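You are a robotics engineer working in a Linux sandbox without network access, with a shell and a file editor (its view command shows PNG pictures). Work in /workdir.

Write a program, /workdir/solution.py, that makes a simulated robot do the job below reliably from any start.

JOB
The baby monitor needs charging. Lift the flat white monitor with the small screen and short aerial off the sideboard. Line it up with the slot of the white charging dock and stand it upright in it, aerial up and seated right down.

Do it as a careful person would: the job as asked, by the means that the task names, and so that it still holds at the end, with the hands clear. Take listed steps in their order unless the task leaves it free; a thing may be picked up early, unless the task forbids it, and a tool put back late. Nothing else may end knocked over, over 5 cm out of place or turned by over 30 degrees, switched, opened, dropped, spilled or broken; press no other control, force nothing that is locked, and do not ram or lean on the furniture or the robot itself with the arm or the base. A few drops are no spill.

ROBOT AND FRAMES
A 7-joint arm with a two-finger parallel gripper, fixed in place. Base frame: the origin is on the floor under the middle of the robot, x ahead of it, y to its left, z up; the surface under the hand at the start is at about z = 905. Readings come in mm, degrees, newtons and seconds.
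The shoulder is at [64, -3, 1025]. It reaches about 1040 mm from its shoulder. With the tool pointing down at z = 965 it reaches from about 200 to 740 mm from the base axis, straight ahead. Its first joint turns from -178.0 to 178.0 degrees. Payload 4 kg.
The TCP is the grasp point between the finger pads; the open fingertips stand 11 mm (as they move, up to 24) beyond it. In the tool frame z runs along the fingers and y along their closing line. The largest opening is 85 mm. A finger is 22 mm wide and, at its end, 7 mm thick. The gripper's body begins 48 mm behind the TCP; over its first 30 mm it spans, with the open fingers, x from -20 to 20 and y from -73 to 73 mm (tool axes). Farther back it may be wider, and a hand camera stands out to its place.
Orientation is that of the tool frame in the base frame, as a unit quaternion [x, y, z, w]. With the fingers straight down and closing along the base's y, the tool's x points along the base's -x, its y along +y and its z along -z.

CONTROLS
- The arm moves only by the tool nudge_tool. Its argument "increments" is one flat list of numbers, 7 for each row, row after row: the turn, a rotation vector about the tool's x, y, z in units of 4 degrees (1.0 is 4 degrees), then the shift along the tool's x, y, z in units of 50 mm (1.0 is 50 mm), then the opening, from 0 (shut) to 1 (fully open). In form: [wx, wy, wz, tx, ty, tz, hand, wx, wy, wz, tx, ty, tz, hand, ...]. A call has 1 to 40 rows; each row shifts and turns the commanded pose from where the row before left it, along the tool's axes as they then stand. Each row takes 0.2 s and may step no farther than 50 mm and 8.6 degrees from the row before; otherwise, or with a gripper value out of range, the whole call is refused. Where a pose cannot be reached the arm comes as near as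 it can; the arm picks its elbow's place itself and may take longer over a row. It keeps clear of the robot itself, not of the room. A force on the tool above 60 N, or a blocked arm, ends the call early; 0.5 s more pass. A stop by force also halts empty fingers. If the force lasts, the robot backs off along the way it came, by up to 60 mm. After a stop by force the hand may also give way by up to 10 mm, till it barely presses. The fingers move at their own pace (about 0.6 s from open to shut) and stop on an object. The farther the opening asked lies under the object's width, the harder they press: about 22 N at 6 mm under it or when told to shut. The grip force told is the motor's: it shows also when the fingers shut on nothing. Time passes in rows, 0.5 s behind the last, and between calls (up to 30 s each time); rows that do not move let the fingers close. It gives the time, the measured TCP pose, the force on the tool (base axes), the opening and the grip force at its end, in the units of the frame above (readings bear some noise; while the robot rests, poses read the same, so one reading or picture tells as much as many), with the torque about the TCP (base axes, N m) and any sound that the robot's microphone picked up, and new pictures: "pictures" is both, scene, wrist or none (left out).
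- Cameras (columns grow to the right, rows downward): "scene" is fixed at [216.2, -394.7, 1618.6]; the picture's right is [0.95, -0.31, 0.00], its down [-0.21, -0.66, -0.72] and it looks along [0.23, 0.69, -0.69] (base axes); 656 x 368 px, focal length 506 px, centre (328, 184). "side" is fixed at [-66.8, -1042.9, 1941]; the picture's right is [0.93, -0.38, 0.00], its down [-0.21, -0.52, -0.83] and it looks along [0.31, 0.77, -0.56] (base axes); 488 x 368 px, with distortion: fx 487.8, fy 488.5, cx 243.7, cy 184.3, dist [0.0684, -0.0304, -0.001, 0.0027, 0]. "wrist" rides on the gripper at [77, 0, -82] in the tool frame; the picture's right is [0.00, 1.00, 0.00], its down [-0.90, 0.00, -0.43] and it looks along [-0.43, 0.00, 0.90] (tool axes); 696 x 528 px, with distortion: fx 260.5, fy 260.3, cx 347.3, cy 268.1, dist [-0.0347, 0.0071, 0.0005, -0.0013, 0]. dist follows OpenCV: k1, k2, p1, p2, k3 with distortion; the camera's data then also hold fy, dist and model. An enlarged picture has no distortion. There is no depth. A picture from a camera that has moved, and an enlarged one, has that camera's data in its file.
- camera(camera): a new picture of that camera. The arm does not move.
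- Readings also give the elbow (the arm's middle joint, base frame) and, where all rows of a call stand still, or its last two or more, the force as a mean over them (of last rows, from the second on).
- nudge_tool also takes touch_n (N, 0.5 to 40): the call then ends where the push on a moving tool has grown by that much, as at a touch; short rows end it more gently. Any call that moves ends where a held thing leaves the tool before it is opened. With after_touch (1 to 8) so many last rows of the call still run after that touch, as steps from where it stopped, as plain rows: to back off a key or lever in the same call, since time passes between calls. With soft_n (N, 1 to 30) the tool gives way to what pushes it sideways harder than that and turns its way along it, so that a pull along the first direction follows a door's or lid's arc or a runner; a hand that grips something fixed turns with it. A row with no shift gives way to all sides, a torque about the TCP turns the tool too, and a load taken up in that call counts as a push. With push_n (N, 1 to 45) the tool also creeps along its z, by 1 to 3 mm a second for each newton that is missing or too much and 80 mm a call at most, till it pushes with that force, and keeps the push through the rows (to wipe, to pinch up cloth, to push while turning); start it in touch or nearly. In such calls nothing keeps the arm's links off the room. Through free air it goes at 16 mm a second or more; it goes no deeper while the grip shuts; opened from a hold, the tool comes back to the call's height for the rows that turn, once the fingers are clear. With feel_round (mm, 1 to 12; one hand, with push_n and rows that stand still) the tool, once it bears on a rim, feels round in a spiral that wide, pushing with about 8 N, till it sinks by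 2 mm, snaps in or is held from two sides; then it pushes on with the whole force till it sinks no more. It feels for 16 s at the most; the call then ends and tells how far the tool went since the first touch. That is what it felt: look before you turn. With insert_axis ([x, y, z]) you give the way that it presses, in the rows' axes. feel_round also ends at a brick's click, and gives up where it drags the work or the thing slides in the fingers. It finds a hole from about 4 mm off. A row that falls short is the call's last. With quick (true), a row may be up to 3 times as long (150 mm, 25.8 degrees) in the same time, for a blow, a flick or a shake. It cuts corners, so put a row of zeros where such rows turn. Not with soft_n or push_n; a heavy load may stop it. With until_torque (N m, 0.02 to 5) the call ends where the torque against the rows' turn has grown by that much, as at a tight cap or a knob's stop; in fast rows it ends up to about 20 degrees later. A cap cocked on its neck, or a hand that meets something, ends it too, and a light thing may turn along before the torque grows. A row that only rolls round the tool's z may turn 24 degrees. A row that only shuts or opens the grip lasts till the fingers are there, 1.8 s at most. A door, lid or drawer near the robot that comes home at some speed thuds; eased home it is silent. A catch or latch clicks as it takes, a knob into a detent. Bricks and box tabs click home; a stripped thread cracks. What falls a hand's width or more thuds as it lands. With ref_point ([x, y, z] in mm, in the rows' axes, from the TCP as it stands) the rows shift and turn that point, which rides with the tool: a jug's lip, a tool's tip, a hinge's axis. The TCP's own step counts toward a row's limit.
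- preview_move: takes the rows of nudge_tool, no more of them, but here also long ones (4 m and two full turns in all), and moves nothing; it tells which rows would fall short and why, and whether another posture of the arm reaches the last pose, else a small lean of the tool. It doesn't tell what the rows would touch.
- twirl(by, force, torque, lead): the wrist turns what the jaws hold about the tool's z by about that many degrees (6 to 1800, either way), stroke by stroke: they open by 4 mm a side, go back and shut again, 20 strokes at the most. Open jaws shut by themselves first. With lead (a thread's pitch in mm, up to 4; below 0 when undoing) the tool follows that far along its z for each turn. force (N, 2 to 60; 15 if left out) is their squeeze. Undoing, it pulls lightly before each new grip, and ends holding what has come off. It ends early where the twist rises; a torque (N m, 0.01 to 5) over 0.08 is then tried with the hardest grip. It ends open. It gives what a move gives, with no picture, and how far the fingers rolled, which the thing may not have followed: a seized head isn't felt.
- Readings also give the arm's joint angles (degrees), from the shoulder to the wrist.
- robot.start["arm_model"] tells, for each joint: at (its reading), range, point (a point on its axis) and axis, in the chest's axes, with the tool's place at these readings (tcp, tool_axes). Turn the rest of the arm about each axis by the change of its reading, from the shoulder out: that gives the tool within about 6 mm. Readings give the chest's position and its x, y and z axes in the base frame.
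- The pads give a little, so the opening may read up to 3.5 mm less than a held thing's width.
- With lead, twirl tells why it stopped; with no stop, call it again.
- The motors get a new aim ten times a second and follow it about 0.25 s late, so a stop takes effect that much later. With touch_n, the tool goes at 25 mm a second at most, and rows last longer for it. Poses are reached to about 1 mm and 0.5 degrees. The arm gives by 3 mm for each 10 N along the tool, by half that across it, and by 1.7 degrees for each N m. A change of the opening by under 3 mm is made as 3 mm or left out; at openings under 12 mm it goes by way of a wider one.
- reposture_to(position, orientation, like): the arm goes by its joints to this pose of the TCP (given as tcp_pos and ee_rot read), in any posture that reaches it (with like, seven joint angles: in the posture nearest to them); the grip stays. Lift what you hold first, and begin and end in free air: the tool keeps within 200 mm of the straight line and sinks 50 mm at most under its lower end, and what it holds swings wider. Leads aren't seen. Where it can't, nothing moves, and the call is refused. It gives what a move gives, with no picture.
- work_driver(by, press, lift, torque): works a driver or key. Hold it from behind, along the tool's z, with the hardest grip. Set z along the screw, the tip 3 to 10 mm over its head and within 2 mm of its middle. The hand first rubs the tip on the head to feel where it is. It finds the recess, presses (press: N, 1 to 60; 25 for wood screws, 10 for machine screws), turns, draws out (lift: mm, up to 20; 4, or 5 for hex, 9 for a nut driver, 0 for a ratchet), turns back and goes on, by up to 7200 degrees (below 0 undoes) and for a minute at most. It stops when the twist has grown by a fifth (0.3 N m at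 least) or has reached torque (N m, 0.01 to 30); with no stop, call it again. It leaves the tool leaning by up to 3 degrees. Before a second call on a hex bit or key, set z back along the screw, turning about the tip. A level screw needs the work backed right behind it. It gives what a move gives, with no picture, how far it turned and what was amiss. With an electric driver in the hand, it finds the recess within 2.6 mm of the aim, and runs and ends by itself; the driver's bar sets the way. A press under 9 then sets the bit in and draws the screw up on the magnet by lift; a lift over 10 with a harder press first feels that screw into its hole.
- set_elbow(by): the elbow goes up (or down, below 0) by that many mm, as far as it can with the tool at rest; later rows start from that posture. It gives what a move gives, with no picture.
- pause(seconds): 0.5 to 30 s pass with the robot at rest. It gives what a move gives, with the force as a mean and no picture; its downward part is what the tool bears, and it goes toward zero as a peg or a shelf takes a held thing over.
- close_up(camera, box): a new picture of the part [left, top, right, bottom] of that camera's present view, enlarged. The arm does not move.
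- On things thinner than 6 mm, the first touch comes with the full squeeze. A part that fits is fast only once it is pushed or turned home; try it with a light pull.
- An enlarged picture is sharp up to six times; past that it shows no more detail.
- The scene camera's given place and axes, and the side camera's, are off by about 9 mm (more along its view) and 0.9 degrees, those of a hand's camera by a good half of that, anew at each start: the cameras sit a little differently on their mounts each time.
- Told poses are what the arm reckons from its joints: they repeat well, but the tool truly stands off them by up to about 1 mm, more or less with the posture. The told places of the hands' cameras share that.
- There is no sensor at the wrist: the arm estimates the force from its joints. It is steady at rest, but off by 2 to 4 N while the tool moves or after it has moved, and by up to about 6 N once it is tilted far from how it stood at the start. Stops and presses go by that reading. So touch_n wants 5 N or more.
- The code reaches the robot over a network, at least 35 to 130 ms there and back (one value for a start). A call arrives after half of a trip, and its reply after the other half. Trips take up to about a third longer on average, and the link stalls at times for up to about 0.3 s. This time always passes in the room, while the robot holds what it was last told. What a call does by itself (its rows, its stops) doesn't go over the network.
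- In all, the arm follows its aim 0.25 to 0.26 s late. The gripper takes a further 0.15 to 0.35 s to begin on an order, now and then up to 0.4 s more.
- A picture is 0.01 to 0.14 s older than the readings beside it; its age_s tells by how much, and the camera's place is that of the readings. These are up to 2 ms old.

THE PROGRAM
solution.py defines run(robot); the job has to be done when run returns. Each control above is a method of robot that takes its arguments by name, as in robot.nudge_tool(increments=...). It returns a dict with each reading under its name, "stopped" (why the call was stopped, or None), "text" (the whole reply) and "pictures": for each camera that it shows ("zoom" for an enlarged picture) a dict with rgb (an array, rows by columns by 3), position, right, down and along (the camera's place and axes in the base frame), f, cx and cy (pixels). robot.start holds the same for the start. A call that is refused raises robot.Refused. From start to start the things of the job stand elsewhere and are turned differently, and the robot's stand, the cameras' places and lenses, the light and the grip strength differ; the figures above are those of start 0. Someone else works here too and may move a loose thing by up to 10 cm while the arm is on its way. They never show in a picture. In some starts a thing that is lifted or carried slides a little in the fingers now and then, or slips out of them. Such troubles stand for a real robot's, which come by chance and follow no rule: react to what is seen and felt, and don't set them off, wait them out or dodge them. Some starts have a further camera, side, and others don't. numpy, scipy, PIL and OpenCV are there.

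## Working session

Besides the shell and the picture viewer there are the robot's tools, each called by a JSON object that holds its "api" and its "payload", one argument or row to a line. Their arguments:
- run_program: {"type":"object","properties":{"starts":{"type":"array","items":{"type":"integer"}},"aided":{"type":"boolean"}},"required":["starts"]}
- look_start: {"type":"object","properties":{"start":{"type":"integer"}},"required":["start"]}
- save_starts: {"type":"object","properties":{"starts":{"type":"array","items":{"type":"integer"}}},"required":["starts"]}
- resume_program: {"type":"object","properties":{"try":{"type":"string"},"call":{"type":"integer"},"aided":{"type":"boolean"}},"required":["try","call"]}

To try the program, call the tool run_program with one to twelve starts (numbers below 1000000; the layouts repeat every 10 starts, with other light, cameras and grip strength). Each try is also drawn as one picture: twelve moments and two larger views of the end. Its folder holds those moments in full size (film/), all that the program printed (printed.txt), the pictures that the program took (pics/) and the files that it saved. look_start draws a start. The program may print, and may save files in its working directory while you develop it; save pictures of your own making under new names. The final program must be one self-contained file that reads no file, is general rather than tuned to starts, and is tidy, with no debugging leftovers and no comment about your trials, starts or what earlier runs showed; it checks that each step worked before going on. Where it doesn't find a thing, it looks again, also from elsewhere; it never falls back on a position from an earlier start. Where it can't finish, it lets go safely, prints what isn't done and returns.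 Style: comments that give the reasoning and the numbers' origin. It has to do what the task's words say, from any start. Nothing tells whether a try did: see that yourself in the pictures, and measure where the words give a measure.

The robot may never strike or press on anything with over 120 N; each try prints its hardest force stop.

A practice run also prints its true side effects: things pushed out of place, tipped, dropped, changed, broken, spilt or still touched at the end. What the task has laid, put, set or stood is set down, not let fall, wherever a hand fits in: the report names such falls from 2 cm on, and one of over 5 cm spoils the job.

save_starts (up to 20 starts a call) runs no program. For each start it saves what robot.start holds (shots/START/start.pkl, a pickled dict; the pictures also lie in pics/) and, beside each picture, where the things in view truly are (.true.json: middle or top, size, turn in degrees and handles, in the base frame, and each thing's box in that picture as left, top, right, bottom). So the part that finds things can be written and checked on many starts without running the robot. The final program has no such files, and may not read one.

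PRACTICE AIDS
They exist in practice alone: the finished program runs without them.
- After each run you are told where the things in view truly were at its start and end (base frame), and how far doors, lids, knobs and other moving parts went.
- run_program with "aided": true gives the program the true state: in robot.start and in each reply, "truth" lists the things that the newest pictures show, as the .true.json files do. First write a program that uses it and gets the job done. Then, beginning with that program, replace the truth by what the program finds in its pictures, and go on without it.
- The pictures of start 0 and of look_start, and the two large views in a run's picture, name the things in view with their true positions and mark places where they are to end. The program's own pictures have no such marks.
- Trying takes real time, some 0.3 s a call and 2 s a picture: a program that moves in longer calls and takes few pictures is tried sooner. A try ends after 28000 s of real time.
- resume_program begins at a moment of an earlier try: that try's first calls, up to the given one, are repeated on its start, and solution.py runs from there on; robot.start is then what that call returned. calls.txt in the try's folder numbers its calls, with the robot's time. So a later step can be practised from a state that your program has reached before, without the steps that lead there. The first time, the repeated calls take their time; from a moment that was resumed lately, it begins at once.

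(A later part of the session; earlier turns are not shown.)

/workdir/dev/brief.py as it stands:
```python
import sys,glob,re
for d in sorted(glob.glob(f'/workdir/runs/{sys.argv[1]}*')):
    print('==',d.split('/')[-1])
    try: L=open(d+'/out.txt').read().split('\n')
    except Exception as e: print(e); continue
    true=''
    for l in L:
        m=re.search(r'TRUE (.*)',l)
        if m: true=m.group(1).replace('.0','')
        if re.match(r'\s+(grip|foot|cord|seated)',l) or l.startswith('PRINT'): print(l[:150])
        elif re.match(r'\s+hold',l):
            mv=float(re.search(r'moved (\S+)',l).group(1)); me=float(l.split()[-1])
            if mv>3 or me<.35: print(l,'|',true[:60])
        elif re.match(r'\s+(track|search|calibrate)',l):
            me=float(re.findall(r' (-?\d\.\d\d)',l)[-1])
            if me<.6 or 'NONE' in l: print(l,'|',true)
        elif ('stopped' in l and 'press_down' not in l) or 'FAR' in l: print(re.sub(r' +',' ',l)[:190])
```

```bash
cd /workdir && python3 dev/brief.py 017; cat runs/017_start41/out.txt | cut -c1-210 | sed -n 1,200p
```

```text
== 017_start40
      cord None
      grip 28 [-3.  0. 77.] [ 0.  0. -1.] [-1.  0. -0.]
PRINT SCENARIO dock
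PRINT test drop
      search monitor [524.8 184.   35. ] yaw -72.4 tilt 0.1 NONE 0.45 | m [583, 37, 919] yaw 161 tilt 90 foot 0 d [535, 162, 920] -73
      search monitor [524.8 184.   35. ] yaw -72.4 tilt 0.1 NONE 0.47 | m [583, 37, 919] yaw 161 tilt 90 foot 0 d [535, 162, 920] -73
      seated False [78.3 48.5 14. ] yaw -125.6 tilt 90.0
      grip 76 [ 0. -6. 72.] [ 0.   0.8 -0.6] [-0.  -0.6 -0.8]
      hold [-0.1 -7.8 72.4] [ 0.   0.8 -0.6] foot 35.5 moved 3.7 merit 0.69 | m [597, 53, 1008] yaw -72 tilt 1 foot 36 d [535, 162, 920] -
      foot 12.5
      seated True [-0.2  2.3 12. ] yaw 0.2 tilt 0.0
PRINT The monitor stands in its dock, seated right down.
== 017_start41
      cord None
      grip 28 [-3.  0. 77.] [ 0.  0. -1.] [-1.  0. -0.]
PRINT SCENARIO dock
PRINT test drop
      seated False [ 9.7  3.5 20.8] yaw -0.5 tilt 14.2
      grip 28 [-3.  0. 77.] [ 0.  0. -1.] [-1.  0. -0.]
      hold [-0.4  0.3 64.7] [ 0.  0. -1.] foot 47.4 moved 13.9 merit 0.58 | m [564, 123, 1014] yaw 37 tilt 14 foot 34 d [571, 127, 920] 
PRINT The monitor has slid in the fingers; allowing for it.
      hold [ 8.2  0.3 70.9] [-0.5  0.  -0.9] foot 23.8 moved 45.3 merit 0.60 | m [464, 170, 1004] yaw 38 tilt 12 foot 25 d [479, 141, 923] 
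PRINT The monitor has slid in the fingers; allowing for it.
PRINT As it is now held, the monitor cannot be brought to its place.
      foot 13.3
 62 put_down/let_go t=99.5 n=7 p=[468.5 246.1 125.1] F=[-0.4, -1.2, -2.0] w=58.0 q=[ 32 48 -2 44 4 117 -175] FAR 
 63 seated/withdraw t=100.5 n=4 p=[470.3 246.6 131.2] F=[-0.1, -0.2, -2.3] w=58.0 q=[ 37 47 14 44 -5 118 -169] FAR 
      seated False [-69.7 157.5   0. ] yaw -0.9 tilt 0.0
      grip 28 [-3.  0. 77.] [ 0.  0. -1.] [-1.  0. -0.]
      foot 11.5
      seated True [-1.3  0.2 12. ] yaw -0.3 tilt 0.0
PRINT The monitor stands in its dock, seated right down.
== 017_start43
      cord None
      grip 28 [-4.  0. 79.] [ 0.3  0.  -1. ] [-1.   0.  -0.3]
      hold [ -2.5   0.1 115.8] [ 0.3  0.  -1. ] foot 0.3 moved 99 merit 0.81 | m [567, 97, 973] yaw 73 tilt 0 foot 0 d [642, 232, 920] 39
PRINT The monitor has slid too far in the fingers.
      seated False [-143.7  -57.4    0. ] yaw 34.3 tilt 0.0
      cord None
      grip 28 [-9.  0. 82.] [ 0.5  0.  -0.9] [-0.9  0.  -0.5]
      hold [ -9.5   0.6 116.9] [ 0.5  0.  -0.9] foot -1.2 moved 99 merit 0.76 | m [567, 97, 973] yaw 74 tilt 1 foot 0 d [642, 232, 920] 39
PRINT The monitor has slid too far in the fingers.
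      seated False [-144.1  -57.5    0. ] yaw 35.1 tilt 0.0
      cord None
      grip 28 [-9.  0. 82.] [ 0.5  0.  -0.9] [-0.9  0.  -0.5]
      hold [-10.    1.1  84.6] [ 0.9  0.  -0.4] foot 24.5 moved 58.6 merit 0.43 | m [550, 99, 983] yaw 42 tilt 28 foot 0 d [642, 232, 920] 39
PRINT The monitor has slid in the fingers; allowing for it.
      hold [-7.3  1.5 84.7] [ 0.9  0.  -0.5] foot 37.3 moved 6.0 merit 0.43 | m [568, 113, 979] yaw 44 tilt 58 foot 6 d [642, 232, 920] 39
PRINT The monitor has slid in the fingers; allowing for it.
      hold [-8.7  1.5 83.8] [ 0.9 -0.  -0.4] foot 32.8 moved 5.4 merit 0.46 | m [572, 118, 974] yaw 44 tilt 61 foot 3 d [642, 232, 920] 39
PRINT The monitor has slid in the fingers; allowing for it.
      hold [-10.1   1.6  84.3] [ 0.9  0.  -0.4] foot 33.5 moved 3.5 merit 0.48 | m [574, 119, 973] yaw 45 tilt 65 foot 5 d [642, 232, 920] 39
PRINT SCENARIO dock
PRINT test drop
      seated False [-44.5 -14.   29.3] yaw 2.3 tilt 0.3
      grip 28 [-9.  0. 82.] [ 0.5  0.  -0.9] [-0.9  0.  -0.5]
      foot 10.5
      seated True [ 1.5 -1.6 12. ] yaw 0.9 tilt 0.0
PRINT The monitor stands in its dock, seated right down.
== 017_start44
      cord None
      track monitor [549.5 -59.1   0. ] yaw 32.2 tilt 0.0  0.56 | m [547, -58, 972] yaw 34 tilt 0 foot 0 d [798, 49, 920] 120
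      grip 76 [ 0.  6. 72.] [-0.  -0.8 -0.6] [ 0.   0.6 -0.8]
      hold [ -0.8   2.4 108.9] [ 0.  -0.7 -0.7] foot -0.2 moved 99 merit 0.81 | m [632, -60, 973] yaw 73 tilt 1 foot 0 d [798, 49, 920] 120
PRINT The monitor has slid too far in the fingers.
      seated False [-11.2 198.9   0. ] yaw -46.9 tilt 0.0
      cord None
      track monitor [634.8 -59.9   0. ] yaw 73.1 tilt 0.0  0.53 | m [633, -60, 972] yaw 73 tilt 0 foot 0 d [798, 49, 920] 120
      grip 76 [ 0.  6. 72.] [-0.  -0.8 -0.6] [ 0.   0.6 -0.8]
      hold [ -0.9   4.7 107.7] [ 0.  -0.7 -0.7] foot -0.7 moved 99 merit 0.80 | m [636, -60, 972] yaw 72 tilt 0 foot 0 d [798, 49, 920] 120
PRINT The monitor has slid too far in the fingers.
      seated False [  13.9 -195.4    0. ] yaw 132.4 tilt 0.0
      cord None
      track monitor [639.5 -59.1   0. ] yaw 70.0 tilt 0.0  0.48 | m [636, -60, 972] yaw 72 tilt 0 foot 0 d [798, 49, 920] 120
      grip 76 [ 0.  6. 72.] [-0.  -0.8 -0.6] [ 0.   0.6 -0.8]
      hold [-0.8  8.2 71.4] [ 0.  -0.8 -0.6] foot 36.1 moved 3.1 merit 0.68 | m [641, -59, 1009] yaw 69 tilt 0 foot 36 d [798, 49, 920] 12
      hold [-0.4  6.9 72.5] [ 0.  -0.7 -0.7] foot 34.4 moved 3.7 merit 0.56 | m [735, -61, 1008] yaw 119 tilt 1 foot 36 d [798, 49, 920] 1
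PRINT SCENARIO dock
PRINT test drop
      seated False [ 23.1 -10.6  30.8] yaw -174.1 tilt 0.6
      track monitor [799.1  20.6  30.8] yaw 129.0 tilt 0.6  0.55 | m [802, 24, 1002] yaw 125 tilt 0 foot 30 d [798, 49, 920] 120
      track monitor [799.1  20.9  30.8] yaw 128.0 tilt 0.6  0.59 | m [802, 24, 1002] yaw 125 tilt 0 foot 30 d [798, 49, 920] 120
      track monitor [799.6  22.7  30.8] yaw 125.5 tilt 0.6  0.44 | m [802, 24, 1002] yaw 125 tilt 0 foot 30 d [798, 49, 920] 120
      grip 76 [ 0.  0. 75.] [-0.  -0.6 -0.8] [ 0.   0.8 -0.6]
      hold [-0.5  1.6 77.2] [-0.  -0.6 -0.8] foot 32.0 moved 4.2 merit 0.69 | m [802, 25, 1006] yaw 123 tilt 0 foot 33 d [798, 49, 920] 12
      foot 11.4
      seated True [-0.8 -1.  12. ] yaw -2.7 tilt 0.0
PRINT The monitor stands in its dock, seated right down.
== 017_start46
      cord None
      grip 76 [ 0.  6. 72.] [-0.  -0.8 -0.6] [ 0.   0.6 -0.8]
      hold [ -0.3   3.5 105.7] [ 0.  -0.8 -0.7] foot 1.1 moved 99 merit 0.87 | m [678, -266, 975] yaw 127 tilt 0 foot 2 d [589, 152, 920] 9
PRINT The monitor has slid too far in the fingers.
      seated False [-427.6  -31.3    0. ] yaw 29.3 tilt 0.0
      cord None
      grip 76 [ 0.  6. 72.] [-0.  -0.8 -0.6] [ 0.   0.6 -0.8]
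      hold [-0.2  9.2 73. ] [ 0.  -0.8 -0.6] foot 33.4 moved 3.5 merit 0.67 | m [679, -266, 1006] yaw 125 tilt 1 foot 33 d [589, 152, 920]
      hold [-0.3  9.5 76.1] [-0.  -0.8 -0.6] foot 31.3 moved 3.3 merit 0.71 | m [634, -70, 1004] yaw 108 tilt 0 foot 32 d [589, 152, 920] 
PRINT SCENARIO dock
PRINT test drop
      search monitor [603.  169.9  35.1] yaw 97.8 tilt 1.0 NONE 0.38 | m [511, 149, 931] yaw 96 tilt 109 foot -10 d [590, 152, 920] 98
      search monitor [603.  169.9  35.1] yaw 97.8 tilt 1.0 NONE 0.62 | m [511, 149, 931] yaw 96 tilt 109 foot -10 d [590, 152, 920] 98
      search monitor [603.  169.9  35.1] yaw 97.8 tilt 1.0 NONE 0.88 | m [511, 149, 931] yaw 96 tilt 109 foot -10 d [590, 152, 920] 98
      search monitor [603.  169.9  35.1] yaw 97.8 tilt 1.0 NONE 0.52 | m [511, 149, 931] yaw 96 tilt 109 foot -10 d [590, 152, 920] 98
      search monitor [603.  169.9  35.1] yaw 97.8 tilt 1.0 NONE 0.60 | m [511, 149, 931] yaw 96 tilt 109 foot -10 d [590, 152, 920] 98
      search monitor [603.  169.9  35.1] yaw 97.8 tilt 1.0 NONE 0.60 | m [511, 149, 931] yaw 96 tilt 109 foot -10 d [590, 152, 920] 98
      search monitor [603.  169.9  35.1] yaw 97.8 tilt 1.0 NONE 0.46 | m [511, 149, 931] yaw 96 tilt 109 foot -10 d [590, 152, 920] 98
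      search monitor [603.  169.9  35.1] yaw 97.8 tilt 1.0 NONE 0.44 | m [511, 149, 931] yaw 96 tilt 109 foot -10 d [590, 152, 920] 98
PRINT The monitor is not in its dock: the monitor is not to be seen on the sideboard
== 017_start47
      search dock [627.3 117.9  -4.2] yaw 73.1 tilt 0.0  0.41 | m [581, -42, 972] yaw -6 tilt 0 foot 0 d [623, 116, 920] 73
      cord None
      grip 28 [-3.  0. 77.] [ 0.  0. -1.] [-1.  0. -0.]
PRINT SCENARIO dock
PRINT test drop
      search monitor [632.5 137.4  35.2] yaw 73.2 tilt 0.5 NONE 0.59 | m [579, -2, 955] yaw -109 tilt 154 foot -27 d [623, 116, 920] 73
      search monitor [632.5 137.4  35.2] yaw 73.2 tilt 0.5 NONE 0.50 | m [579, -2, 955] yaw -109 tilt 154 foot -27 d [623, 116, 920] 73
      search monitor [632.5 137.4  35.2] yaw 73.2 tilt 0.5 NONE 0.49 | m [579, -2, 955] yaw -109 tilt 154 foot -27 d [623, 116, 920] 73
      search monitor [632.5 137.4  35.2] yaw 73.2 tilt 0.5 NONE 0.59 | m [579, -2, 955] yaw -109 tilt 154 foot -27 d [623, 116, 920] 73
      search monitor [632.5 137.4  35.2] yaw 73.2 tilt 0.5 NONE 0.51 | m [579, -2, 955] yaw -109 tilt 154 foot -27 d [623, 116, 920] 73
      search monitor [632.5 137.4  35.2] yaw 73.2 tilt 0.5 NONE 0.76 | m [579, -2, 955] yaw -109 tilt 154 foot -27 d [623, 116, 920] 73
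      search monitor [632.5 137.4  35.2] yaw 73.2 tilt 0.5 NONE 0.50 | m [579, -2, 955] yaw -109 tilt 154 foot -27 d [623, 116, 920] 73
      search monitor [632.5 137.4  35.2] yaw 73.2 tilt 0.5 NONE 0.49 | m [579, -2, 955] yaw -109 tilt 154 foot -27 d [623, 116, 920] 73
PRINT The monitor is not in its dock: the monitor is not to be seen on the sideboard
  1 survey/overviews/go_up_to          t=3.0 n=1 p=[357.1 118.7 280.2] F=[0.4, 0.4, -3.0] w=85.3 q=[123 -16  79  81  16 101 139]   
  2 survey/overviews/go_up_to          t=9.3 n=0 p=[449.5 -19.1 319.8] F=[0.0, 1.2, -2.8] w=85.3 q=[  9  -2  12  78   0  86 140]   
  3 survey/overviews                   camera TRUE m [659.0, -134.0, 972.0] yaw -61.0 tilt 0 foot 0.0 d [571.0, 127.0, 920.0] 38.0
  4 survey/search/enlarge              close_up TRUE m [659.0, -134.0, 972.0] yaw -61.0 tilt 0 foot 0.0 d [571.0, 127.0, 920.0] 38.0
      search monitor [ 656.6 -144.7    1.9] yaw -61.6 tilt 0.0  0.94
  5 survey/search/enlarge              close_up TRUE m [659.0, -134.0, 972.0] yaw -61.0 tilt 0 foot 0.0 d [571.0, 127.0, 920.0] 38.0
      search dock [572.1 116.4   0.2] yaw 37.9 tilt 0.0  0.95
  6 calibrate/view_closely/travel      t=14.9 n=7 p=[589.2 107.2 172.1] F=[-0.3, 0.6, -1.1] w=85.3 q=[ 14  32   6  56  -3  92 141]   
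  7 calibrate/view_closely             camera TRUE m [659.0, -134.0, 972.0] yaw -61.0 tilt 0 foot 0.0 d [571.0, 127.0, 920.0] 38.0
  8 calibrate/enlarge                  close_up TRUE m [659.0, -134.0, 972.0] yaw -61.0 tilt 0 foot 0.0 d [571.0, 127.0, 920.0] 38.0
  9 calibrate/view_closely/travel      t=18.6 n=13 p=[563.9  99.2 171.8] F=[1.0, 1.9, -1.7] w=85.3 q=[ 24  29  24  64 -12  89  58]   
 10 calibrate/view_closely             camera TRUE m [659.0, -134.0, 972.0] yaw -61.0 tilt 0 foot 0.0 d [571.0, 127.0, 920.0] 38.0
 11 calibrate/enlarge                  close_up TRUE m [659.0, -134.0, 972.0] yaw -61.0 tilt 0 foot 0.0 d [571.0, 127.0, 920.0] 38.0
      calibrate dock [570.2 125.5   0. ] yaw 38.0 tilt 0.0  0.95 [ 5.  -5.8 -1.6] [0.2 0.2 0. ]
      cord None
 12 travel                             t=21.9 n=9 p=[ 654.9 -133.   172.3] F=[1.6, 0.6, -2.6] w=85.3 q=[ -9  46  13  32 -10 103 133]   
 13 pick/track                         camera TRUE m [659.0, -134.0, 972.0] yaw -61.0 tilt 0 foot 0.0 d [571.0, 127.0, 920.0] 38.0
      track monitor [ 658.9 -134.8    0. ] yaw -62.5 tilt 0.0  1.00
 14 pick                               t=23.0 n=2 p=[ 657.8 -130.9  139.4] F=[1.0, -0.1, -2.7] w=85.3 q=[ -8  45  13  39  -9  96 134]   
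 15 pick/track                         camera TRUE m [659.0, -134.0, 972.0] yaw -61.0 tilt 0 foot 0.0 d [571.0, 127.0, 920.0] 38.0
      track monitor [ 658.1 -134.9    0. ] yaw -62.0 tilt 0.0  1.00
 16 pick                               t=23.9 n=1 p=[ 656.7 -132.5  132.3] F=[-0.1, -0.7, -1.9] w=85.3 q=[ -8  45  15  41 -11  95 136]   
 17 pick                               t=26.9 n=12 p=[ 656.9 -132.9   76.8] F=[0.5, 1.2, -1.9] w=85.3 q=[ -7  45  14  51 -10  85 136]   
 18 pick/track                         camera TRUE m [659.0, -134.0, 972.0] yaw -61.0 tilt 0 foot 0.0 d [571.0, 127.0, 920.0] 38.0
      track monitor [ 657.9 -135.     0. ] yaw -62.5 tilt 0.0  0.85
 19 pick/set_fingers                   t=29.2 n=2 p=[ 656.7 -133.1   77.3] F=[1.1, 0.7, -4.1] w=28.1 q=[ -7  46  14  50 -10  85 136]   
      grip 28 [-3.  0. 77.] [ 0.  0. -1.] [-1.  0. -0.]
 20 carry/move_held                    t=30.6 n=4 p=[ 656.6 -131.9  112. ] F=[-0.9, 0.9, -4.0] w=28.1 q=[ -8  45  14  45 -10  91 135]   
 21 carry/check_hold                   camera TRUE m [658.0, -133.0, 1007.0] yaw -62.0 tilt 0 foot 34.0 d [571.0, 127.0, 920.0] 38.0
      hold [-3.2  0.3 78.2] [ 0.  0. -1.] foot 33.5 moved 1.7 merit 0.71
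 22 carry/move_held                    t=34.8 n=13 p=[ 654.6 -106.6  112.3] F=[1.4, 0.0, -4.2] w=28.1 q=[ -2  44  22  47 -14  91  92]   
 23 carry/check_hold                   camera TRUE m [655.0, -109.0, 1008.0] yaw -105.0 tilt 1 foot 35.0 d [571.0, 127.0, 920.0] 38.0
      hold [-2.6  0.1 77.5] [ 0.  0. -1.] foot 34.6 moved 1.4 merit 0.77
 24 carry/move_held                    t=38.9 n=12 p=[651.  -85.1 112.4] F=[0.7, -0.7, -2.6] w=28.1 q=[  4  43  31  51 -21  90  52]   
 25 carry/check_hold                   camera TRUE m [650.0, -86.0, 1008.0] yaw -147.0 tilt 1 foot 35.0 d [571.0, 127.0, 920.0] 38.0
      hold [-1.7  0.1 77.4] [-0.  0. -1.] foot 34.9 moved 1.3 merit 0.74
 26 carry/move_held                    t=42.8 n=12 p=[646.4 -60.7 113.5] F=[0.4, -0.2, -4.6] w=28.1 q=[ 10  44  40  53 -26  91  12]   
 27 carry/check_hold                   camera TRUE m [645.0, -60.0, 1009.0] yaw 171.0 tilt 0 foot 36.0 d [571.0, 127.0, 920.0] 38.0
      hold [-1.8 -0.1 77.8] [ 0.  0. -1.] foot 35.6 moved 0.8 merit 0.69
 28 carry/move_held                    t=46.9 n=12 p=[643.  -38.4 112.1] F=[0.2, 0.6, -3.1] w=28.1 q=[ 16  45  50  55 -33  92 -28]   
 29 carry/check_hold                   camera TRUE m [642.0, -36.0, 1008.0] yaw 129.0 tilt 0 foot 35.0 d [571.0, 127.0, 920.0] 38.0
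      hold [-1.9  0.4 77.9] [-0.  0. -1.] foot 34.2 moved 0.6 merit 0.75
 30 carry/move_held                    t=50.9 n=12 p=[636.6 -13.4 112.9] F=[0.1, -0.1, -3.7] w=28.1 q=[ 22  46  57  57 -37  93 -70]   
 31 carry/check_hold                   camera TRUE m [637.0, -10.0, 1008.0] yaw 87.0 tilt 0 foot 36.0 d [571.0, 127.0, 920.0] 38.0
      hold [-2.3  0.5 77.7] [ 0.  0. -1.] foot 35.0 moved 0.8 merit 0.77
 32 carry/move_held                    t=54.8 n=12 p=[631.8  12.  113. ] F=[-0.7, 1.1, -3.9] w=28.1 q=[  27   48   66   59  -43   95 -110]   
 33 carry/check_hold                   camera TRUE m [634.0, 14.0, 1008.0] yaw 45.0 tilt 0 foot 36.0 d [571.0, 127.0, 920.0] 38.0
      hold [-1.7  0.6 78.4] [ 0.  0. -1.] foot 34.6 moved 1.0 merit 0.72
 34 carry/move_held                    t=56.8 n=2 p=[630.4  17.3 113.5] F=[-0.1, -1.1, -3.6] w=28.1 q=[  28   48   67   60  -44   95 -118]   
 35 carry/check_hold                   camera TRUE m [633.0, 19.0, 1009.0] yaw 38.0 tilt 0 foot 36.0 d [571.0, 127.0, 920.0] 38.0
      hold [-1.8  1.  78.1] [ 0.  0. -1.] foot 35.4 moved 0.6 merit 0.70
PRINT SCENARIO dock
 36 move_held                          t=61.5 n=16 p=[568.8 138.5 128.8] F=[0.4, -0.6, -2.2] w=28.1 q=[  48   43   72   69  -41   93 -128]   
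 37                                    t=63.9 n=6 p=[568.8 138.5 128.4] F=[0.2, -0.8, -0.7] w=85.0 q=[  48   43   71   69  -41   93 -128]   
PRINT test drop
 38 seated/withdraw                    t=65.0 n=3 p=[568.7 138.2 172.5] F=[-0.7, -0.5, -4.1] w=85.0 q=[  46   42   73   62  -40  100 -130]   
 39 seated/locate/view_closely/travel  t=66.8 n=5 p=[542.6 196.1 202.3] F=[-1.7, 1.2, -4.1] w=85.0 q=[  79   47   92   73  -27   82 -150]   
 40 seated/locate/view_closely         camera TRUE m [563.0, 125.0, 992.0] yaw 38.0 tilt 14 foot 12.0 d [571.0, 127.0, 920.0] 38.0
 41 seated/locate/search/enlarge       close_up TRUE m [563.0, 125.0, 992.0] yaw 38.0 tilt 14 foot 12.0 d [571.0, 127.0, 920.0] 38.0
      search monitor [575.7 134.2  20.8] yaw 37.4 tilt 14.2  1.00
 42 seated/track                       camera TRUE m [563.0, 125.0, 992.0] yaw 38.0 tilt 14 foot 12.0 d [571.0, 127.0, 920.0] 38.0
      track dock [570.2 125.5   0. ] yaw 37.9 tilt 0.0  0.90
      seated False [ 9.7  3.5 20.8] yaw -0.5 tilt 14.2
 43 locate/view_closely/travel         t=71.3 n=6 p=[547.3 117.  177.1] F=[0.1, 2.0, -3.5] w=85.0 q=[  64   35   89   85  -43   81 -156]   
 44 locate/view_closely                camera TRUE m [563.0, 125.0, 992.0] yaw 38.0 tilt 14 foot 12.0 d [571.0, 127.0, 920.0] 38.0
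 45 locate/search/enlarge              close_up TRUE m [563.0, 125.0, 992.0] yaw 38.0 tilt 14 foot 12.0 d [571.0, 127.0, 920.0] 38.0
      search dock [570.8 126.    0. ] yaw 37.9 tilt 0.0  0.96
 46 travel                             t=74.1 n=6 p=[543.3 107.9 172.6] F=[1.3, 0.5, -2.2] w=85.0 q=[  56   29   77   85  -40   80 -121]   
 47 pick/track                         camera TRUE m [563.0, 125.0, 992.0] yaw 38.0 tilt 14 foot 12.0 d [571.0, 127.0, 920.0] 38.0
      track monitor [575.4 134.   20.8] yaw 38.5 tilt 14.2  0.86
 48 pick                               t=75.0 n=1 p=[547.  110.1 155.1] F=[0.9, -0.5, -1.5] w=85.0 q=[  54   30   75   86  -42   79 -119]   
 49 pick/track                         camera TRUE m [563.0, 125.0, 992.0] yaw 38.0 tilt 14 foot 12.0 d [571.0, 127.0, 920.0] 38.0
      track monitor [575.4 134.   20.8] yaw 38.5 tilt 14.2  0.81
 50 pick                               t=75.9 n=1 p=[547.7 111.1 147.5] F=[0.4, 1.6, -1.2] w=85.0 q=[  54   30   74   87  -42   78 -118]   
 51 pick                               t=78.6 n=11 p=[559.2 120.9  94.9] F=[-0.6, 0.4, -2.3] w=85.0 q=[  53   35   72   92  -47   72 -115]   
 52 pick/track                         camera TRUE m [563.0, 125.0, 992.0] yaw 38.0 tilt 14 foot 12.0 d [571.0, 127.0, 920.0] 38.0
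      track monitor [577.2 133.7  20.8] yaw 36.2 tilt 14.2  0.60
 53 pick/set_fingers                   t=81.2 n=2 p=[559.3 121.   95. ] F=[-0.2, 0.4, -2.2] w=28.1 q=[  53   35   72   92  -47   72 -115]   
      grip 28 [-3.  0. 77.] [ 0.  0. -1.] [-1.  0. -0.]
 54 carry/move_held                    t=82.4 n=3 p=[559.6 120.2 117.2] F=[0.3, 0.6, -4.6] w=28.1 q=[  53   34   73   89  -45   75 -119]   
 55 carry/check_hold                   camera TRUE m [564.0, 123.0, 1014.0] yaw 37.0 tilt 14 foot 34.0 d [571.0, 127.0, 920.0] 38.0
      hold [-0.4  0.3 64.7] [ 0.  0. -1.] foot 47.4 moved 13.9 merit 0.58
PRINT The monitor has slid in the fingers; allowing for it.
 56 carry/move_held                    t=86.9 n=14 p=[461.1 168.  105.6] F=[12.8, -1.6, 4.6] w=28.1 q=[  74   33   81   95  -34   77 -130]   
 57 carry/check_hold                   camera TRUE m [464.0, 170.0, 1004.0] yaw 38.0 tilt 12 foot 25.0 d [479.0, 141.0, 923.0] -52.0
      hold [ 8.2  0.3 70.9] [-0.5  0.  -0.9] foot 23.8 moved 45.3 merit 0.60
PRINT The monitor has slid in the fingers; allowing for it.
PRINT As it is now held, the monitor cannot be brought to its place.
 58 put_down/lift_aside/move_held      t=90.3 n=9 p=[442.  226.1 126.3] F=[0.4, -1.0, -4.0] w=28.1 q=[  77   35   80   88  -35   85 -139]   
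 59 put_down/move_held                 t=92.5 n=8 p=[451.1 233.  115.7] F=[0.0, -0.7, -1.9] w=28.1 q=[  52   51   54   53  -25  118 -151]   
 60 put_down/press_down/move_held      t=95.8 n=22 p=[450.8 232.1  84.4] F=[0.2, -0.4, -2.4] w=28.1 q=[  54   52   54   58  -25  113 -150] stopped in row 13: the force on the tool changed by as much   
      foot 13.3
 61 put_down/let_go/set_fingers        t=97.1 n=2 p=[450.8 232.1  84.5] F=[0.0, -0.6, -2.5] w=58.0 q=[  54   52   54   58  -25  113 -150]   
 62 put_down/let_go                    t=99.5 n=7 p=[468.5 246.1 125.1] F=[-0.4, -1.2, -2.0] w=58.0 q=[  32   48   -2   44    4  117 -175]  FAR 
 63 seated/withdraw                    t=100.5 n=4 p=[470.3 246.6 131.2] F=[-0.1, -0.2, -2.3] w=58.0 q=[  37   47   14   44   -5  118 -169]  FAR 
 64 seated/locate/view_closely/travel  t=103.1 n=6 p=[460.1 202.8 194.7] F=[0.1, -1.6, -1.4] w=85.3 q=[  28   14   14   83  -18   79 -161]   
 65 seated/locate/view_closely         camera TRUE m [420.0, 208.0, 972.0] yaw 37.0 tilt 0 foot 0.0 d [496.0, 148.0, 920.0] -47.0
 66 seated/locate/search/enlarge       close_up TRUE m [420.0, 208.0, 972.0] yaw 37.0 tilt 0 foot 0.0 d [496.0, 148.0, 920.0] -47.0
      search monitor [419.  207.4   0. ] yaw 37.0 tilt 0.0  0.99
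      seated False [-69.7 157.5   0. ] yaw -0.9 tilt 0.0
 67 locate/view_closely/travel         t=107.1 n=5 p=[588.3 135.1 172.1] F=[-0.3, 0.6, -1.4] w=85.3 q=[  23   34   19   55  -10   93 -158]   
 68 locate/view_closely                camera TRUE m [420.0, 208.0, 972.0] yaw 37.0 tilt 0 foot 0.0 d [496.0, 148.0, 920.0] -47.0
 69 locate/search/enlarge              close_up TRUE m [420.0, 208.0, 972.0] yaw 37.0 tilt 0 foot 0.0 d [496.0, 148.0, 920.0] -47.0
      search dock [495.4 147.5   0. ] yaw -47.7 tilt 0.0  1.00
 70 travel                             t=110.1 n=6 p=[415.9 207.  172.1] F=[0.2, 0.0, -2.0] w=85.3 q=[  42   14   15   85   -3   81 -170]   
 71 pick/track                         camera TRUE m [420.0, 208.0, 972.0] yaw 37.0 tilt 0 foot 0.0 d [496.0, 148.0, 920.0] -47.0
      track monitor [418.7 207.    0. ] yaw 36.5 tilt 0.0  0.86
 72 pick                               t=111.1 n=2 p=[416.2 204.8 138.6] F=[0.2, 0.5, -2.0] w=85.3 q=[  41   15   15   90   -4   76 -169]   
 73 pick/track                         camera TRUE m [420.0, 208.0, 972.0] yaw 37.0 tilt 0 foot 0.0 d [496.0, 148.0, 920.0] -47.0
      track monitor [418.5 206.8   0. ] yaw 36.6 tilt 0.0  0.94
 74 pick                               t=112.0 n=1 p=[416.4 204.9 132.3] F=[1.0, -0.1, -1.6] w=85.3 q=[  41   15   15   91   -4   75 -169]   
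 75 pick                               t=115.0 n=12 p=[416.6 205.7  76.2] F=[-0.5, 0.7, -1.6] w=85.3 q=[  41   18   15   98   -5   64 -168]   
 76 pick/track                         camera TRUE m [420.0, 208.0, 972.0] yaw 37.0 tilt 0 foot 0.0 d [496.0, 148.0, 920.0] -47.0
      track monitor [418.8 206.9   0. ] yaw 37.2 tilt 0.0  0.88
 77 pick/set_fingers                   t=117.0 n=2 p=[416.5 205.7  76.5] F=[-1.0, 0.4, -1.1] w=28.1 q=[  41   18   15   98   -5   64 -168]   
      grip 28 [-3.  0. 77.] [ 0.  0. -1.] [-1.  0. -0.]
 78 carry/move_held                    t=118.4 n=4 p=[416.  204.7 112.9] F=[0.5, 0.2, -4.7] w=28.1 q=[  41   16   15   94   -4   71 -168]   
 79 carry/check_hold                   camera TRUE m [419.0, 207.0, 1009.0] yaw 37.0 tilt 0 foot 36.0 d [496.0, 148.0, 920.0] -47.0
      hold [-2.5  0.4 75.7] [ 0.  0. -1.] foot 37.0 moved 1.7 merit 0.66
 80 carry/move_held                    t=122.4 n=12 p=[415.7 207.7 109.9] F=[-1.3, 0.4, -3.6] w=28.1 q=[  36   16    8   94   -3   71 -129]   
 81 carry/check_hold                   camera TRUE m [417.0, 212.0, 1006.0] yaw 79.0 tilt 1 foot 33.0 d [496.0, 148.0, 920.0] -47.0
      hold [-2.2  0.4 75.5] [-0. -0. -1.] foot 34.2 moved 0.7 merit 0.68
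 82 carry/move_held                    t=126.3 n=12 p=[414.1 211.9 111.2] F=[0.4, -1.4, -3.3] w=28.1 q=[ 31  16   1  94   0  70 -91]   
 83 carry/check_hold                   camera TRUE m [413.0, 216.0, 1007.0] yaw 120.0 tilt 0 foot 35.0 d [496.0, 148.0, 920.0] -47.0
      hold [-2.1  0.4 75.1] [ 0. -0. -1.] foot 36.0 moved 0.6 merit 0.67
 84 carry/move_held                    t=130.3 n=12 p=[411.6 215.9 109.3] F=[0.1, -0.4, -3.1] w=28.1 q=[ 27  17  -6  93   2  71 -53]   
 85 carry/check_hold                   camera TRUE m [409.0, 218.0, 1005.0] yaw 161.0 tilt 1 foot 33.0 d [496.0, 148.0, 920.0] -47.0
      hold [-2.8  0.2 76.8] [ 0.  0. -1.] foot 32.2 moved 2.1 merit 0.67
 86 carry/move_held                    t=134.4 n=12 p=[410.1 220.6 112.1] F=[0.3, 0.5, -4.1] w=28.1 q=[ 22  17 -14  92   4  72 -14]   
 87 carry/check_hold                   camera TRUE m [407.0, 220.0, 1008.0] yaw -158.0 tilt 0 foot 36.0 d [496.0, 148.0, 920.0] -47.0
      hold [-3.6  0.1 76.9] [ 0.  0. -1.] foot 35.1 moved 0.9 merit 0.70
 88 carry/move_held                    t=138.5 n=12 p=[406.  225.2 112.4] F=[-0.3, -0.4, -4.2] w=28.1 q=[ 17  18 -22  92   7  72  24]   
 89 carry/check_hold                   camera TRUE m [405.0, 223.0, 1008.0] yaw -116.0 tilt 0 foot 36.0 d [496.0, 148.0, 920.0] -47.0
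      hold [-2.8  0.1 77.2] [-0.  0. -1.] foot 34.9 moved 1.6 merit 0.75
 90 carry/move_held                    t=142.5 n=12 p=[400.9 229.7 112.4] F=[1.7, -0.6, -3.5] w=28.1 q=[ 11  18 -30  93   9  71  62]   
 91 carry/check_hold                   camera TRUE m [402.0, 227.0, 1008.0] yaw -75.0 tilt 1 foot 35.0 d [496.0, 148.0, 920.0] -47.0
      hold [-3.1  0.2 76.2] [ 0.  0. -1.] foot 35.9 moved 1.3 merit 0.72
 92 carry/move_held                    t=145.7 n=8 p=[398.1 229.8 110.8] F=[0.9, 0.0, -2.3] w=28.1 q=[  8  19 -36  93  12  72  86]   
 93 carry/check_hold                   camera TRUE m [400.0, 228.0, 1007.0] yaw -48.0 tilt 0 foot 34.0 d [496.0, 148.0, 920.0] -47.0
      hold [-3.4  0.4 77.1] [ 0.  0. -1.] foot 33.5 moved 1.3 merit 0.79
 94 insert/move_held                   t=149.5 n=11 p=[493.7 150.4 127. ] F=[0.9, -0.3, -3.6] w=28.1 q=[ -2  25 -32  81  14  78 101]   
 95 insert/track                       camera TRUE m [496.0, 149.0, 1023.0] yaw -48.0 tilt 0 foot 50.0 d [496.0, 148.0, 920.0] -47.0
      track dock [495.3 146.2   0. ] yaw -47.6 tilt 0.0  0.99
 96 insert/move_held                   t=150.8 n=3 p=[493.1 148.5 115.3] F=[0.9, -0.3, -3.9] w=28.1 q=[ -2  25 -32  84  14  75 101]   
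 97 insert/press_down/move_held        t=153.8 n=13 p=[493.4 149.4  88.6] F=[-0.4, 1.0, -2.0] w=28.1 q=[ -2  26 -32  87  15  71 100] stopped in row 12: the force on the tool changed by as much   
      foot 11.5
 98 let_go/set_fingers                 t=155.2 n=2 p=[493.4 149.4  88.6] F=[-0.5, 1.1, -1.8] w=58.0 q=[ -2  26 -32  87  15  71 100]   
 99 let_go                             t=157.0 n=6 p=[492.7 149.6 172.1] F=[1.2, -0.9, -3.2] w=58.0 q=[ -2  23 -33  76  13  84 102]   
100 seated/locate/view_closely/travel  t=158.7 n=5 p=[456.4 176.  186.6] F=[1.6, 1.2, -2.6] w=85.3 q=[ 22  16 -30  90  38  82  62]   
101 seated/locate/view_closely         camera TRUE m [496.0, 148.0, 984.0] yaw -48.0 tilt 0 foot 12.0 d [496.0, 148.0, 920.0] -47.0
102 seated/locate/search/enlarge       close_up TRUE m [496.0, 148.0, 984.0] yaw -48.0 tilt 0 foot 12.0 d [496.0, 148.0, 920.0] -47.0
      search monitor [495.9 147.   12. ] yaw -48.0 tilt 0.0  1.00
103 seated/track                       camera TRUE m [496.0, 148.0, 984.0] yaw -48.0 tilt 0 foot 12.0 d [496.0, 148.0, 920.0] -47.0
      track dock [496.7 145.9   0. ] yaw -47.7 tilt 0.0  1.00
      seated True [-1.3  0.2 12. ] yaw -0.3 tilt 0.0
PRINT The monitor stands in its dock, seated right down.
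```

View /workdir/runs/017_start41/film.png

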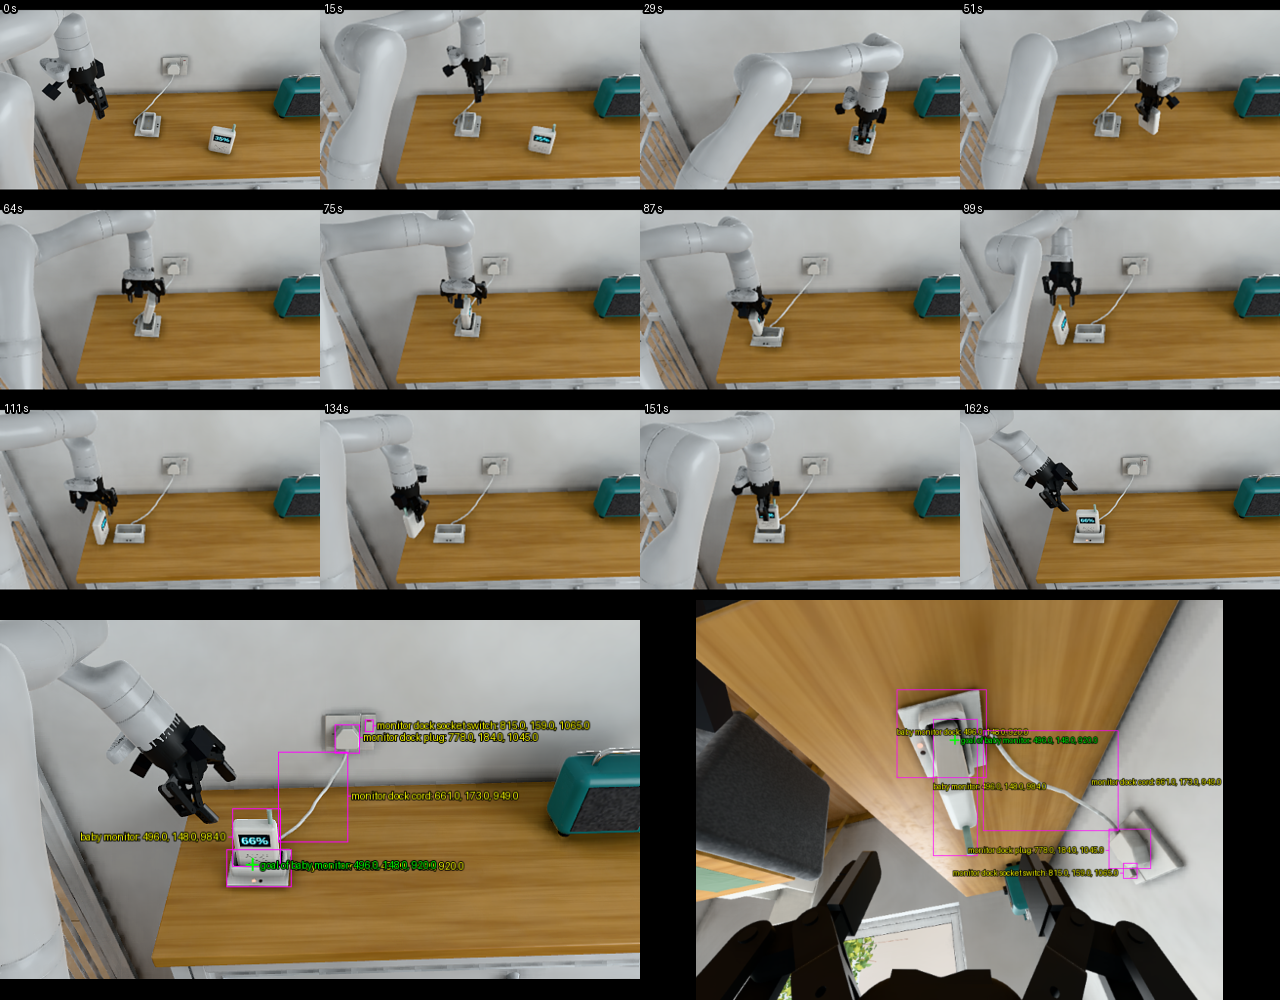

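```bash
cd /workdir && cat dev/show.py; sed -n '/cord None/,$p' runs/017_start43/out.txt | cut -c1-200 | sed -n 40,125p
```

```text
# usage: out cols scale run:idx ...  draws believed places (before the call) on the picture
exec(open('/workdir/dev/lib.py').read())
ims=[]
for a in sys.argv[4:]:
    run,i=a.split(':'); log=load(run); r=log[int(i)]
    pic=r['pictures'].get('wrist') or r['pictures']['zoom']
    v=View(pic,r['white'] if r['white'] is not None else white_of(pic),r['mount'])
    items=[(th,r['places'][th.name]) for th in (MONITOR,DOCK) if th.name in r['places']]
    try: ims.append(draw(pic,v,items,f"{run} {i} {r['tag'][-22:]}"))
    except Exception as e: print(e); ims.append(draw(pic,v,[],f"{run} {i} {r['tag'][-22:]}"))
cv2.imwrite(sys.argv[1],mont(ims,int(sys.argv[2]),float(sys.argv[3])))
 37 pick/track                         camera TRUE m [567.0, 97.0, 972.0] yaw 73.0 tilt 0 foot 0.0 d [642.0, 232.0, 920.0] 39.0
      track monitor [566.1  96.1   0. ] yaw 73.5 tilt 0.0  0.91
 38 pick                               t=56.2 n=3 p=[554.7  57.2 135.4] F=[2.4, -0.3, 1.1] w=85.1 q=[ 23  30  55  88 -53  87 -67]   
 39 pick/track                         camera TRUE m [567.0, 97.0, 972.0] yaw 73.0 tilt 0 foot 0.0 d [642.0, 232.0, 920.0] 39.0
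      track monitor [566.   95.4   0. ] yaw 73.5 tilt 0.0  0.94
 40 pick                               t=57.9 n=1 p=[555.7  60.3 129.9] F=[2.7, -0.4, 1.1] w=85.1 q=[ 24  30  55  88 -53  86 -67]   
 41 pick                               t=60.8 n=12 p=[563.3  86.2  82.2] F=[1.6, 2.1, 2.4] w=85.1 q=[ 26  33  54  93 -58  80 -64]   
 42 pick/track                         camera TRUE m [567.0, 97.0, 972.0] yaw 73.0 tilt 0 foot 0.0 d [642.0, 232.0, 920.0] 39.0
      track monitor [566.5  96.1   0. ] yaw 73.7 tilt 0.0  0.75
 43 pick/set_fingers                   t=62.7 n=2 p=[563.5  86.2  82.3] F=[2.2, 1.9, 2.4] w=28.4 q=[ 26  33  54  93 -58  80 -64]   
      grip 28 [-9.  0. 82.] [ 0.5  0.  -0.9] [-0.9  0.  -0.5]
 44 carry/move_held                    t=64.0 n=4 p=[563.7  86.7 115.9] F=[3.7, 1.0, -0.8] w=27.9 q=[ 26  31  54  90 -55  83 -68]   
 45 carry/check_hold                   camera TRUE m [567.0, 97.0, 973.0] yaw 74.0 tilt 1 foot 0.0 d [642.0, 232.0, 920.0] 39.0
      hold [ -9.5   0.6 116.9] [ 0.5  0.  -0.9] foot -1.2 moved 99 merit 0.76
PRINT The monitor has slid too far in the fingers.
 46 put_down/let_go/set_fingers        t=66.5 n=2 p=[564.2  87.2 116.6] F=[2.3, 1.5, 0.4] w=58.3 q=[ 26  31  54  89 -55  83 -69]   
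 47 put_down/let_go                    t=68.3 n=6 p=[553.1  51.6 181.3] F=[3.1, 0.6, 1.3] w=58.3 q=[ 23  27  57  82 -51  92 -72]   
 48 seated/locate/view_closely/travel  t=70.0 n=5 p=[567.8 116.2 182.1] F=[3.1, 0.4, 2.2] w=85.1 q=[ 41  36  60  61 -31  97 -81]   
 49 seated/locate/view_closely         camera TRUE m [567.0, 97.0, 972.0] yaw 74.0 tilt 0 foot 0.0 d [642.0, 232.0, 920.0] 39.0
 50 seated/locate/search/enlarge       close_up TRUE m [567.0, 97.0, 972.0] yaw 74.0 tilt 0 foot 0.0 d [642.0, 232.0, 920.0] 39.0
      search monitor [567.1  95.8   0. ] yaw 74.3 tilt 0.0  1.00
      seated False [-144.1  -57.5    0. ] yaw 35.1 tilt 0.0
 51 locate/view_closely/travel         t=74.0 n=4 p=[599.  235.7 184.9] F=[3.3, -1.1, 1.5] w=85.1 q=[ 54  35  61  66 -36  81 -91]   
 52 locate/view_closely                camera TRUE m [567.0, 97.0, 972.0] yaw 74.0 tilt 0 foot 0.0 d [642.0, 232.0, 920.0] 39.0
 53 locate/search/enlarge              close_up TRUE m [567.0, 97.0, 972.0] yaw 74.0 tilt 0 foot 0.0 d [642.0, 232.0, 920.0] 39.0
      search dock [642.5 231.7   0. ] yaw 39.2 tilt 0.0  1.00
      cord None
 54 travel                             t=76.8 n=6 p=[549.4  35.3 173.7] F=[4.4, 0.3, -0.5] w=85.1 q=[ 20  28  56  82 -51  93 -68]   
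 55 pick/track                         camera TRUE m [567.0, 97.0, 972.0] yaw 74.0 tilt 0 foot 0.0 d [642.0, 232.0, 920.0] 39.0
      track monitor [566.3  95.6   0. ] yaw 74.3 tilt 0.0  0.90
 56 pick                               t=78.0 n=3 p=[555.6  57.6 135.5] F=[2.5, 1.2, 2.3] w=85.1 q=[ 23  30  55  87 -53  87 -67]   
 57 pick/track                         camera TRUE m [567.0, 97.0, 972.0] yaw 74.0 tilt 0 foot 0.0 d [642.0, 232.0, 920.0] 39.0
      track monitor [566.4  95.5   0. ] yaw 74.4 tilt 0.0  0.94
 58 pick                               t=78.9 n=1 p=[556.7  59.6 129.8] F=[1.8, -0.8, 2.1] w=85.1 q=[ 23  30  54  88 -53  86 -66]   
 59 pick                               t=81.8 n=12 p=[564.8  86.9  82. ] F=[1.3, 1.3, 1.2] w=85.1 q=[ 26  34  53  92 -57  80 -64]   
 60 pick/track                         camera TRUE m [567.0, 97.0, 972.0] yaw 74.0 tilt 0 foot 0.0 d [642.0, 232.0, 920.0] 39.0
      track monitor [566.8  95.4   0. ] yaw 74.7 tilt 0.0  0.74
 61 pick/set_fingers                   t=84.2 n=2 p=[564.7  87.   82.3] F=[1.5, 1.8, 1.3] w=28.8 q=[ 26  34  53  92 -57  80 -64]   
      grip 28 [-9.  0. 82.] [ 0.5  0.  -0.9] [-0.9  0.  -0.5]
 62 carry/move_held                    t=85.5 n=4 p=[564.5  86.2 117.4] F=[2.2, 1.4, -2.4] w=28.8 q=[ 26  31  54  89 -55  84 -68]   
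 63 carry/check_hold                   camera TRUE m [567.0, 96.0, 1007.0] yaw 75.0 tilt 0 foot 35.0 d [642.0, 232.0, 920.0] 39.0
      hold [-9.6  0.4 83.7] [ 0.5 -0.  -0.9] foot 33.7 moved 1.9 merit 0.80
 64 carry/move_held                    t=89.6 n=12 p=[572.7 118.4 118. ] F=[1.8, 1.2, 1.5] w=27.9 q=[  51   25   68  103  -56   59 -103]   
 65 carry/check_hold                   camera TRUE m [550.0, 99.0, 983.0] yaw 42.0 tilt 28 foot 0.0 d [642.0, 232.0, 920.0] 39.0
      hold [-10.    1.1  84.6] [ 0.9  0.  -0.4] foot 24.5 moved 58.6 merit 0.43
PRINT The monitor has slid in the fingers; allowing for it.
 66 carry/move_held                    t=93.7 n=12 p=[571.4 117.1 123.8] F=[2.9, 0.3, 0.3] w=27.9 q=[  34   22   56  128 -102   62  -49]   
 67 carry/check_hold                   camera TRUE m [568.0, 113.0, 979.0] yaw 44.0 tilt 58 foot 6.0 d [642.0, 232.0, 920.0] 39.0
      hold [-7.3  1.5 84.7] [ 0.9  0.  -0.5] foot 37.3 moved 6.0 merit 0.43
PRINT The monitor has slid in the fingers; allowing for it.
 68 carry/move_held                    t=95.7 n=2 p=[573.3 120.  119.2] F=[3.7, -0.5, -1.4] w=27.9 q=[  31   24   55  130 -107   67  -45]   
 69 carry/check_hold                   camera TRUE m [572.0, 118.0, 974.0] yaw 44.0 tilt 61 foot 3.0 d [642.0, 232.0, 920.0] 39.0
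      hold [-8.7  1.5 83.8] [ 0.9 -0.  -0.4] foot 32.8 moved 5.4 merit 0.46
PRINT The monitor has slid in the fingers; allowing for it.
 70 carry/move_held                    t=98.0 n=3 p=[572.4 119.  118.9] F=[3.5, -1.4, 0.9] w=27.9 q=[  28   27   53  132 -112   74  -38]   
 71 carry/check_hold                   camera TRUE m [574.0, 119.0, 973.0] yaw 45.0 tilt 65 foot 5.0 d [642.0, 232.0, 920.0] 39.0
      hold [-10.1   1.6  84.3] [ 0.9  0.  -0.4] foot 33.5 moved 3.5 merit 0.48
PRINT SCENARIO dock
 72 move_held                          t=102.2 n=13 p=[628.8 201.2 139.8] F=[-5.2, -6.0, 12.5] w=27.9 q=[  41   28   51  122 -119   60  -49]   
 73                                    t=105.4 n=6 p=[627.5 202.7 138.8] F=[1.3, 2.2, 2.6] w=84.7 q=[  42   28   51  122 -118   59  -50]   
PRINT test drop
 74 seated/withdraw                    t=109.0 n=15 p=[469.9  74.7 214.1] F=[2.4, 0.9, 2.8] w=84.7 q=[ 32  -6  59 136 -86  54 -52]   
 75 seated/locate/view_closely/travel  t=114.0 n=21 p=[608.9 172.8 212.1] F=[5.2, -1.4, 0.5] w=84.7 q=[ 26  35  36  51 -35  96   0]   
 76 seated/locate/view_closely         camera TRUE m [616.0, 193.0, 1002.0] yaw 41.0 tilt 0 foot 30.0 d [642.0, 232.0, 920.0] 39.0
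 77 seated/locate/search/enlarge       close_up TRUE m [616.0, 193.0, 1002.0] yaw 41.0 tilt 0 foot 30.0 d [642.0, 232.0, 920.0] 39.0
      search monitor [616.9 192.8  29.3] yaw 41.5 tilt 0.3  0.99
      seated False [-44.5 -14.   29.3] yaw 2.3 tilt 0.3
 78 locate/view_closely/travel         t=117.5 n=3 p=[603.8 126.5 194.7] F=[2.1, 0.9, -0.1] w=84.7 q=[ 16  31  34  67 -47  90  16]   
 79 locate/view_closely                camera TRUE m [616.0, 193.0, 1002.0] yaw 41.0 tilt 0 foot 30.0 d [642.0, 232.0, 920.0] 39.0
 80 locate/search/enlarge              close_up TRUE m [616.0, 193.0, 1002.0] yaw 41.0 tilt 0 foot 30.0 d [642.0, 232.0, 920.0] 39.0
      search dock [642.3 232.8   0. ] yaw 39.3 tilt 0.0  1.00
 81 travel                             t=123.2 n=20 p=[581.7 162.8 177. ] F=[3.3, 0.1, 3.7] w=84.7 q=[  53   22   64   92  -47   63 -116]   
 82 pick/track                         camera TRUE m [616.0, 193.0, 1002.0] yaw 41.0 tilt 0 foot 30.0 d [642.0, 232.0, 920.0] 39.0
      track monitor [616.1 191.9  29.3] yaw 41.0 tilt 0.3  0.80
 83 pick                               t=124.1 n=1 p=[585.6 166.4 163.9] F=[2.9, -0.3, 2.3] w=84.7 q=[  53   23   64   93  -48   61 -116]   
 84 pick/track                         camera TRUE m [616.0, 193.0, 1002.0] yaw 41.0 tilt 0 foot 30.0 d [642.0, 232.0, 920.0] 39.0
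      track monitor [616.  192.2  29.3] yaw 41.2 tilt 0.3  0.80
 85 pick                               t=125.2 n=1 p=[588.5 168.1 159.5] F=[0.9, 0.8, 3.5] w=84.7 q=[  52   24   63   93  -49   61 -115]   
 86 pick                               t=128.1 n=12 p=[608.6 186.3 111.6] F=[2.4, 2.2, 0.4] w=84.7 q=[  50   30   60   95  -56   57 -111]   
 87 pick/track                         camera TRUE m [616.0, 193.0, 1002.0] yaw 41.0 tilt 0 foot 30.0 d [642.0, 232.0, 920.0] 39.0
      track monitor [616.7 192.   29.3] yaw 41.0 tilt 0.3  0.71
 88 pick/set_fingers                   t=129.9 n=2 p=[609.  186.6 111.8] F=[2.7, 1.9, -0.4] w=28.8 q=[  50   30   60   95  -56   57 -111]   
      grip 28 [-9.  0. 82.] [ 0.5  0.  -0.9] [-0.9  0.  -0.5]
 89 carry/move_held                    t=130.7 n=1 p=[610.5 186.4 116.9] F=[1.5, 3.7, -1.4] w=28.8 q=[  50   30   60   94  -56   58 -111]   
 90 carry/check_hold                   camera TRUE m [617.0, 193.0, 1007.0] yaw 41.0 tilt 0 foot 35.0 d [642.0, 232.0, 920.0] 39.0
      hold [-8.1 -0.1 83.4] [ 0.5  0.  -0.9] foot 33.1 moved 2.4 merit 0.73
```

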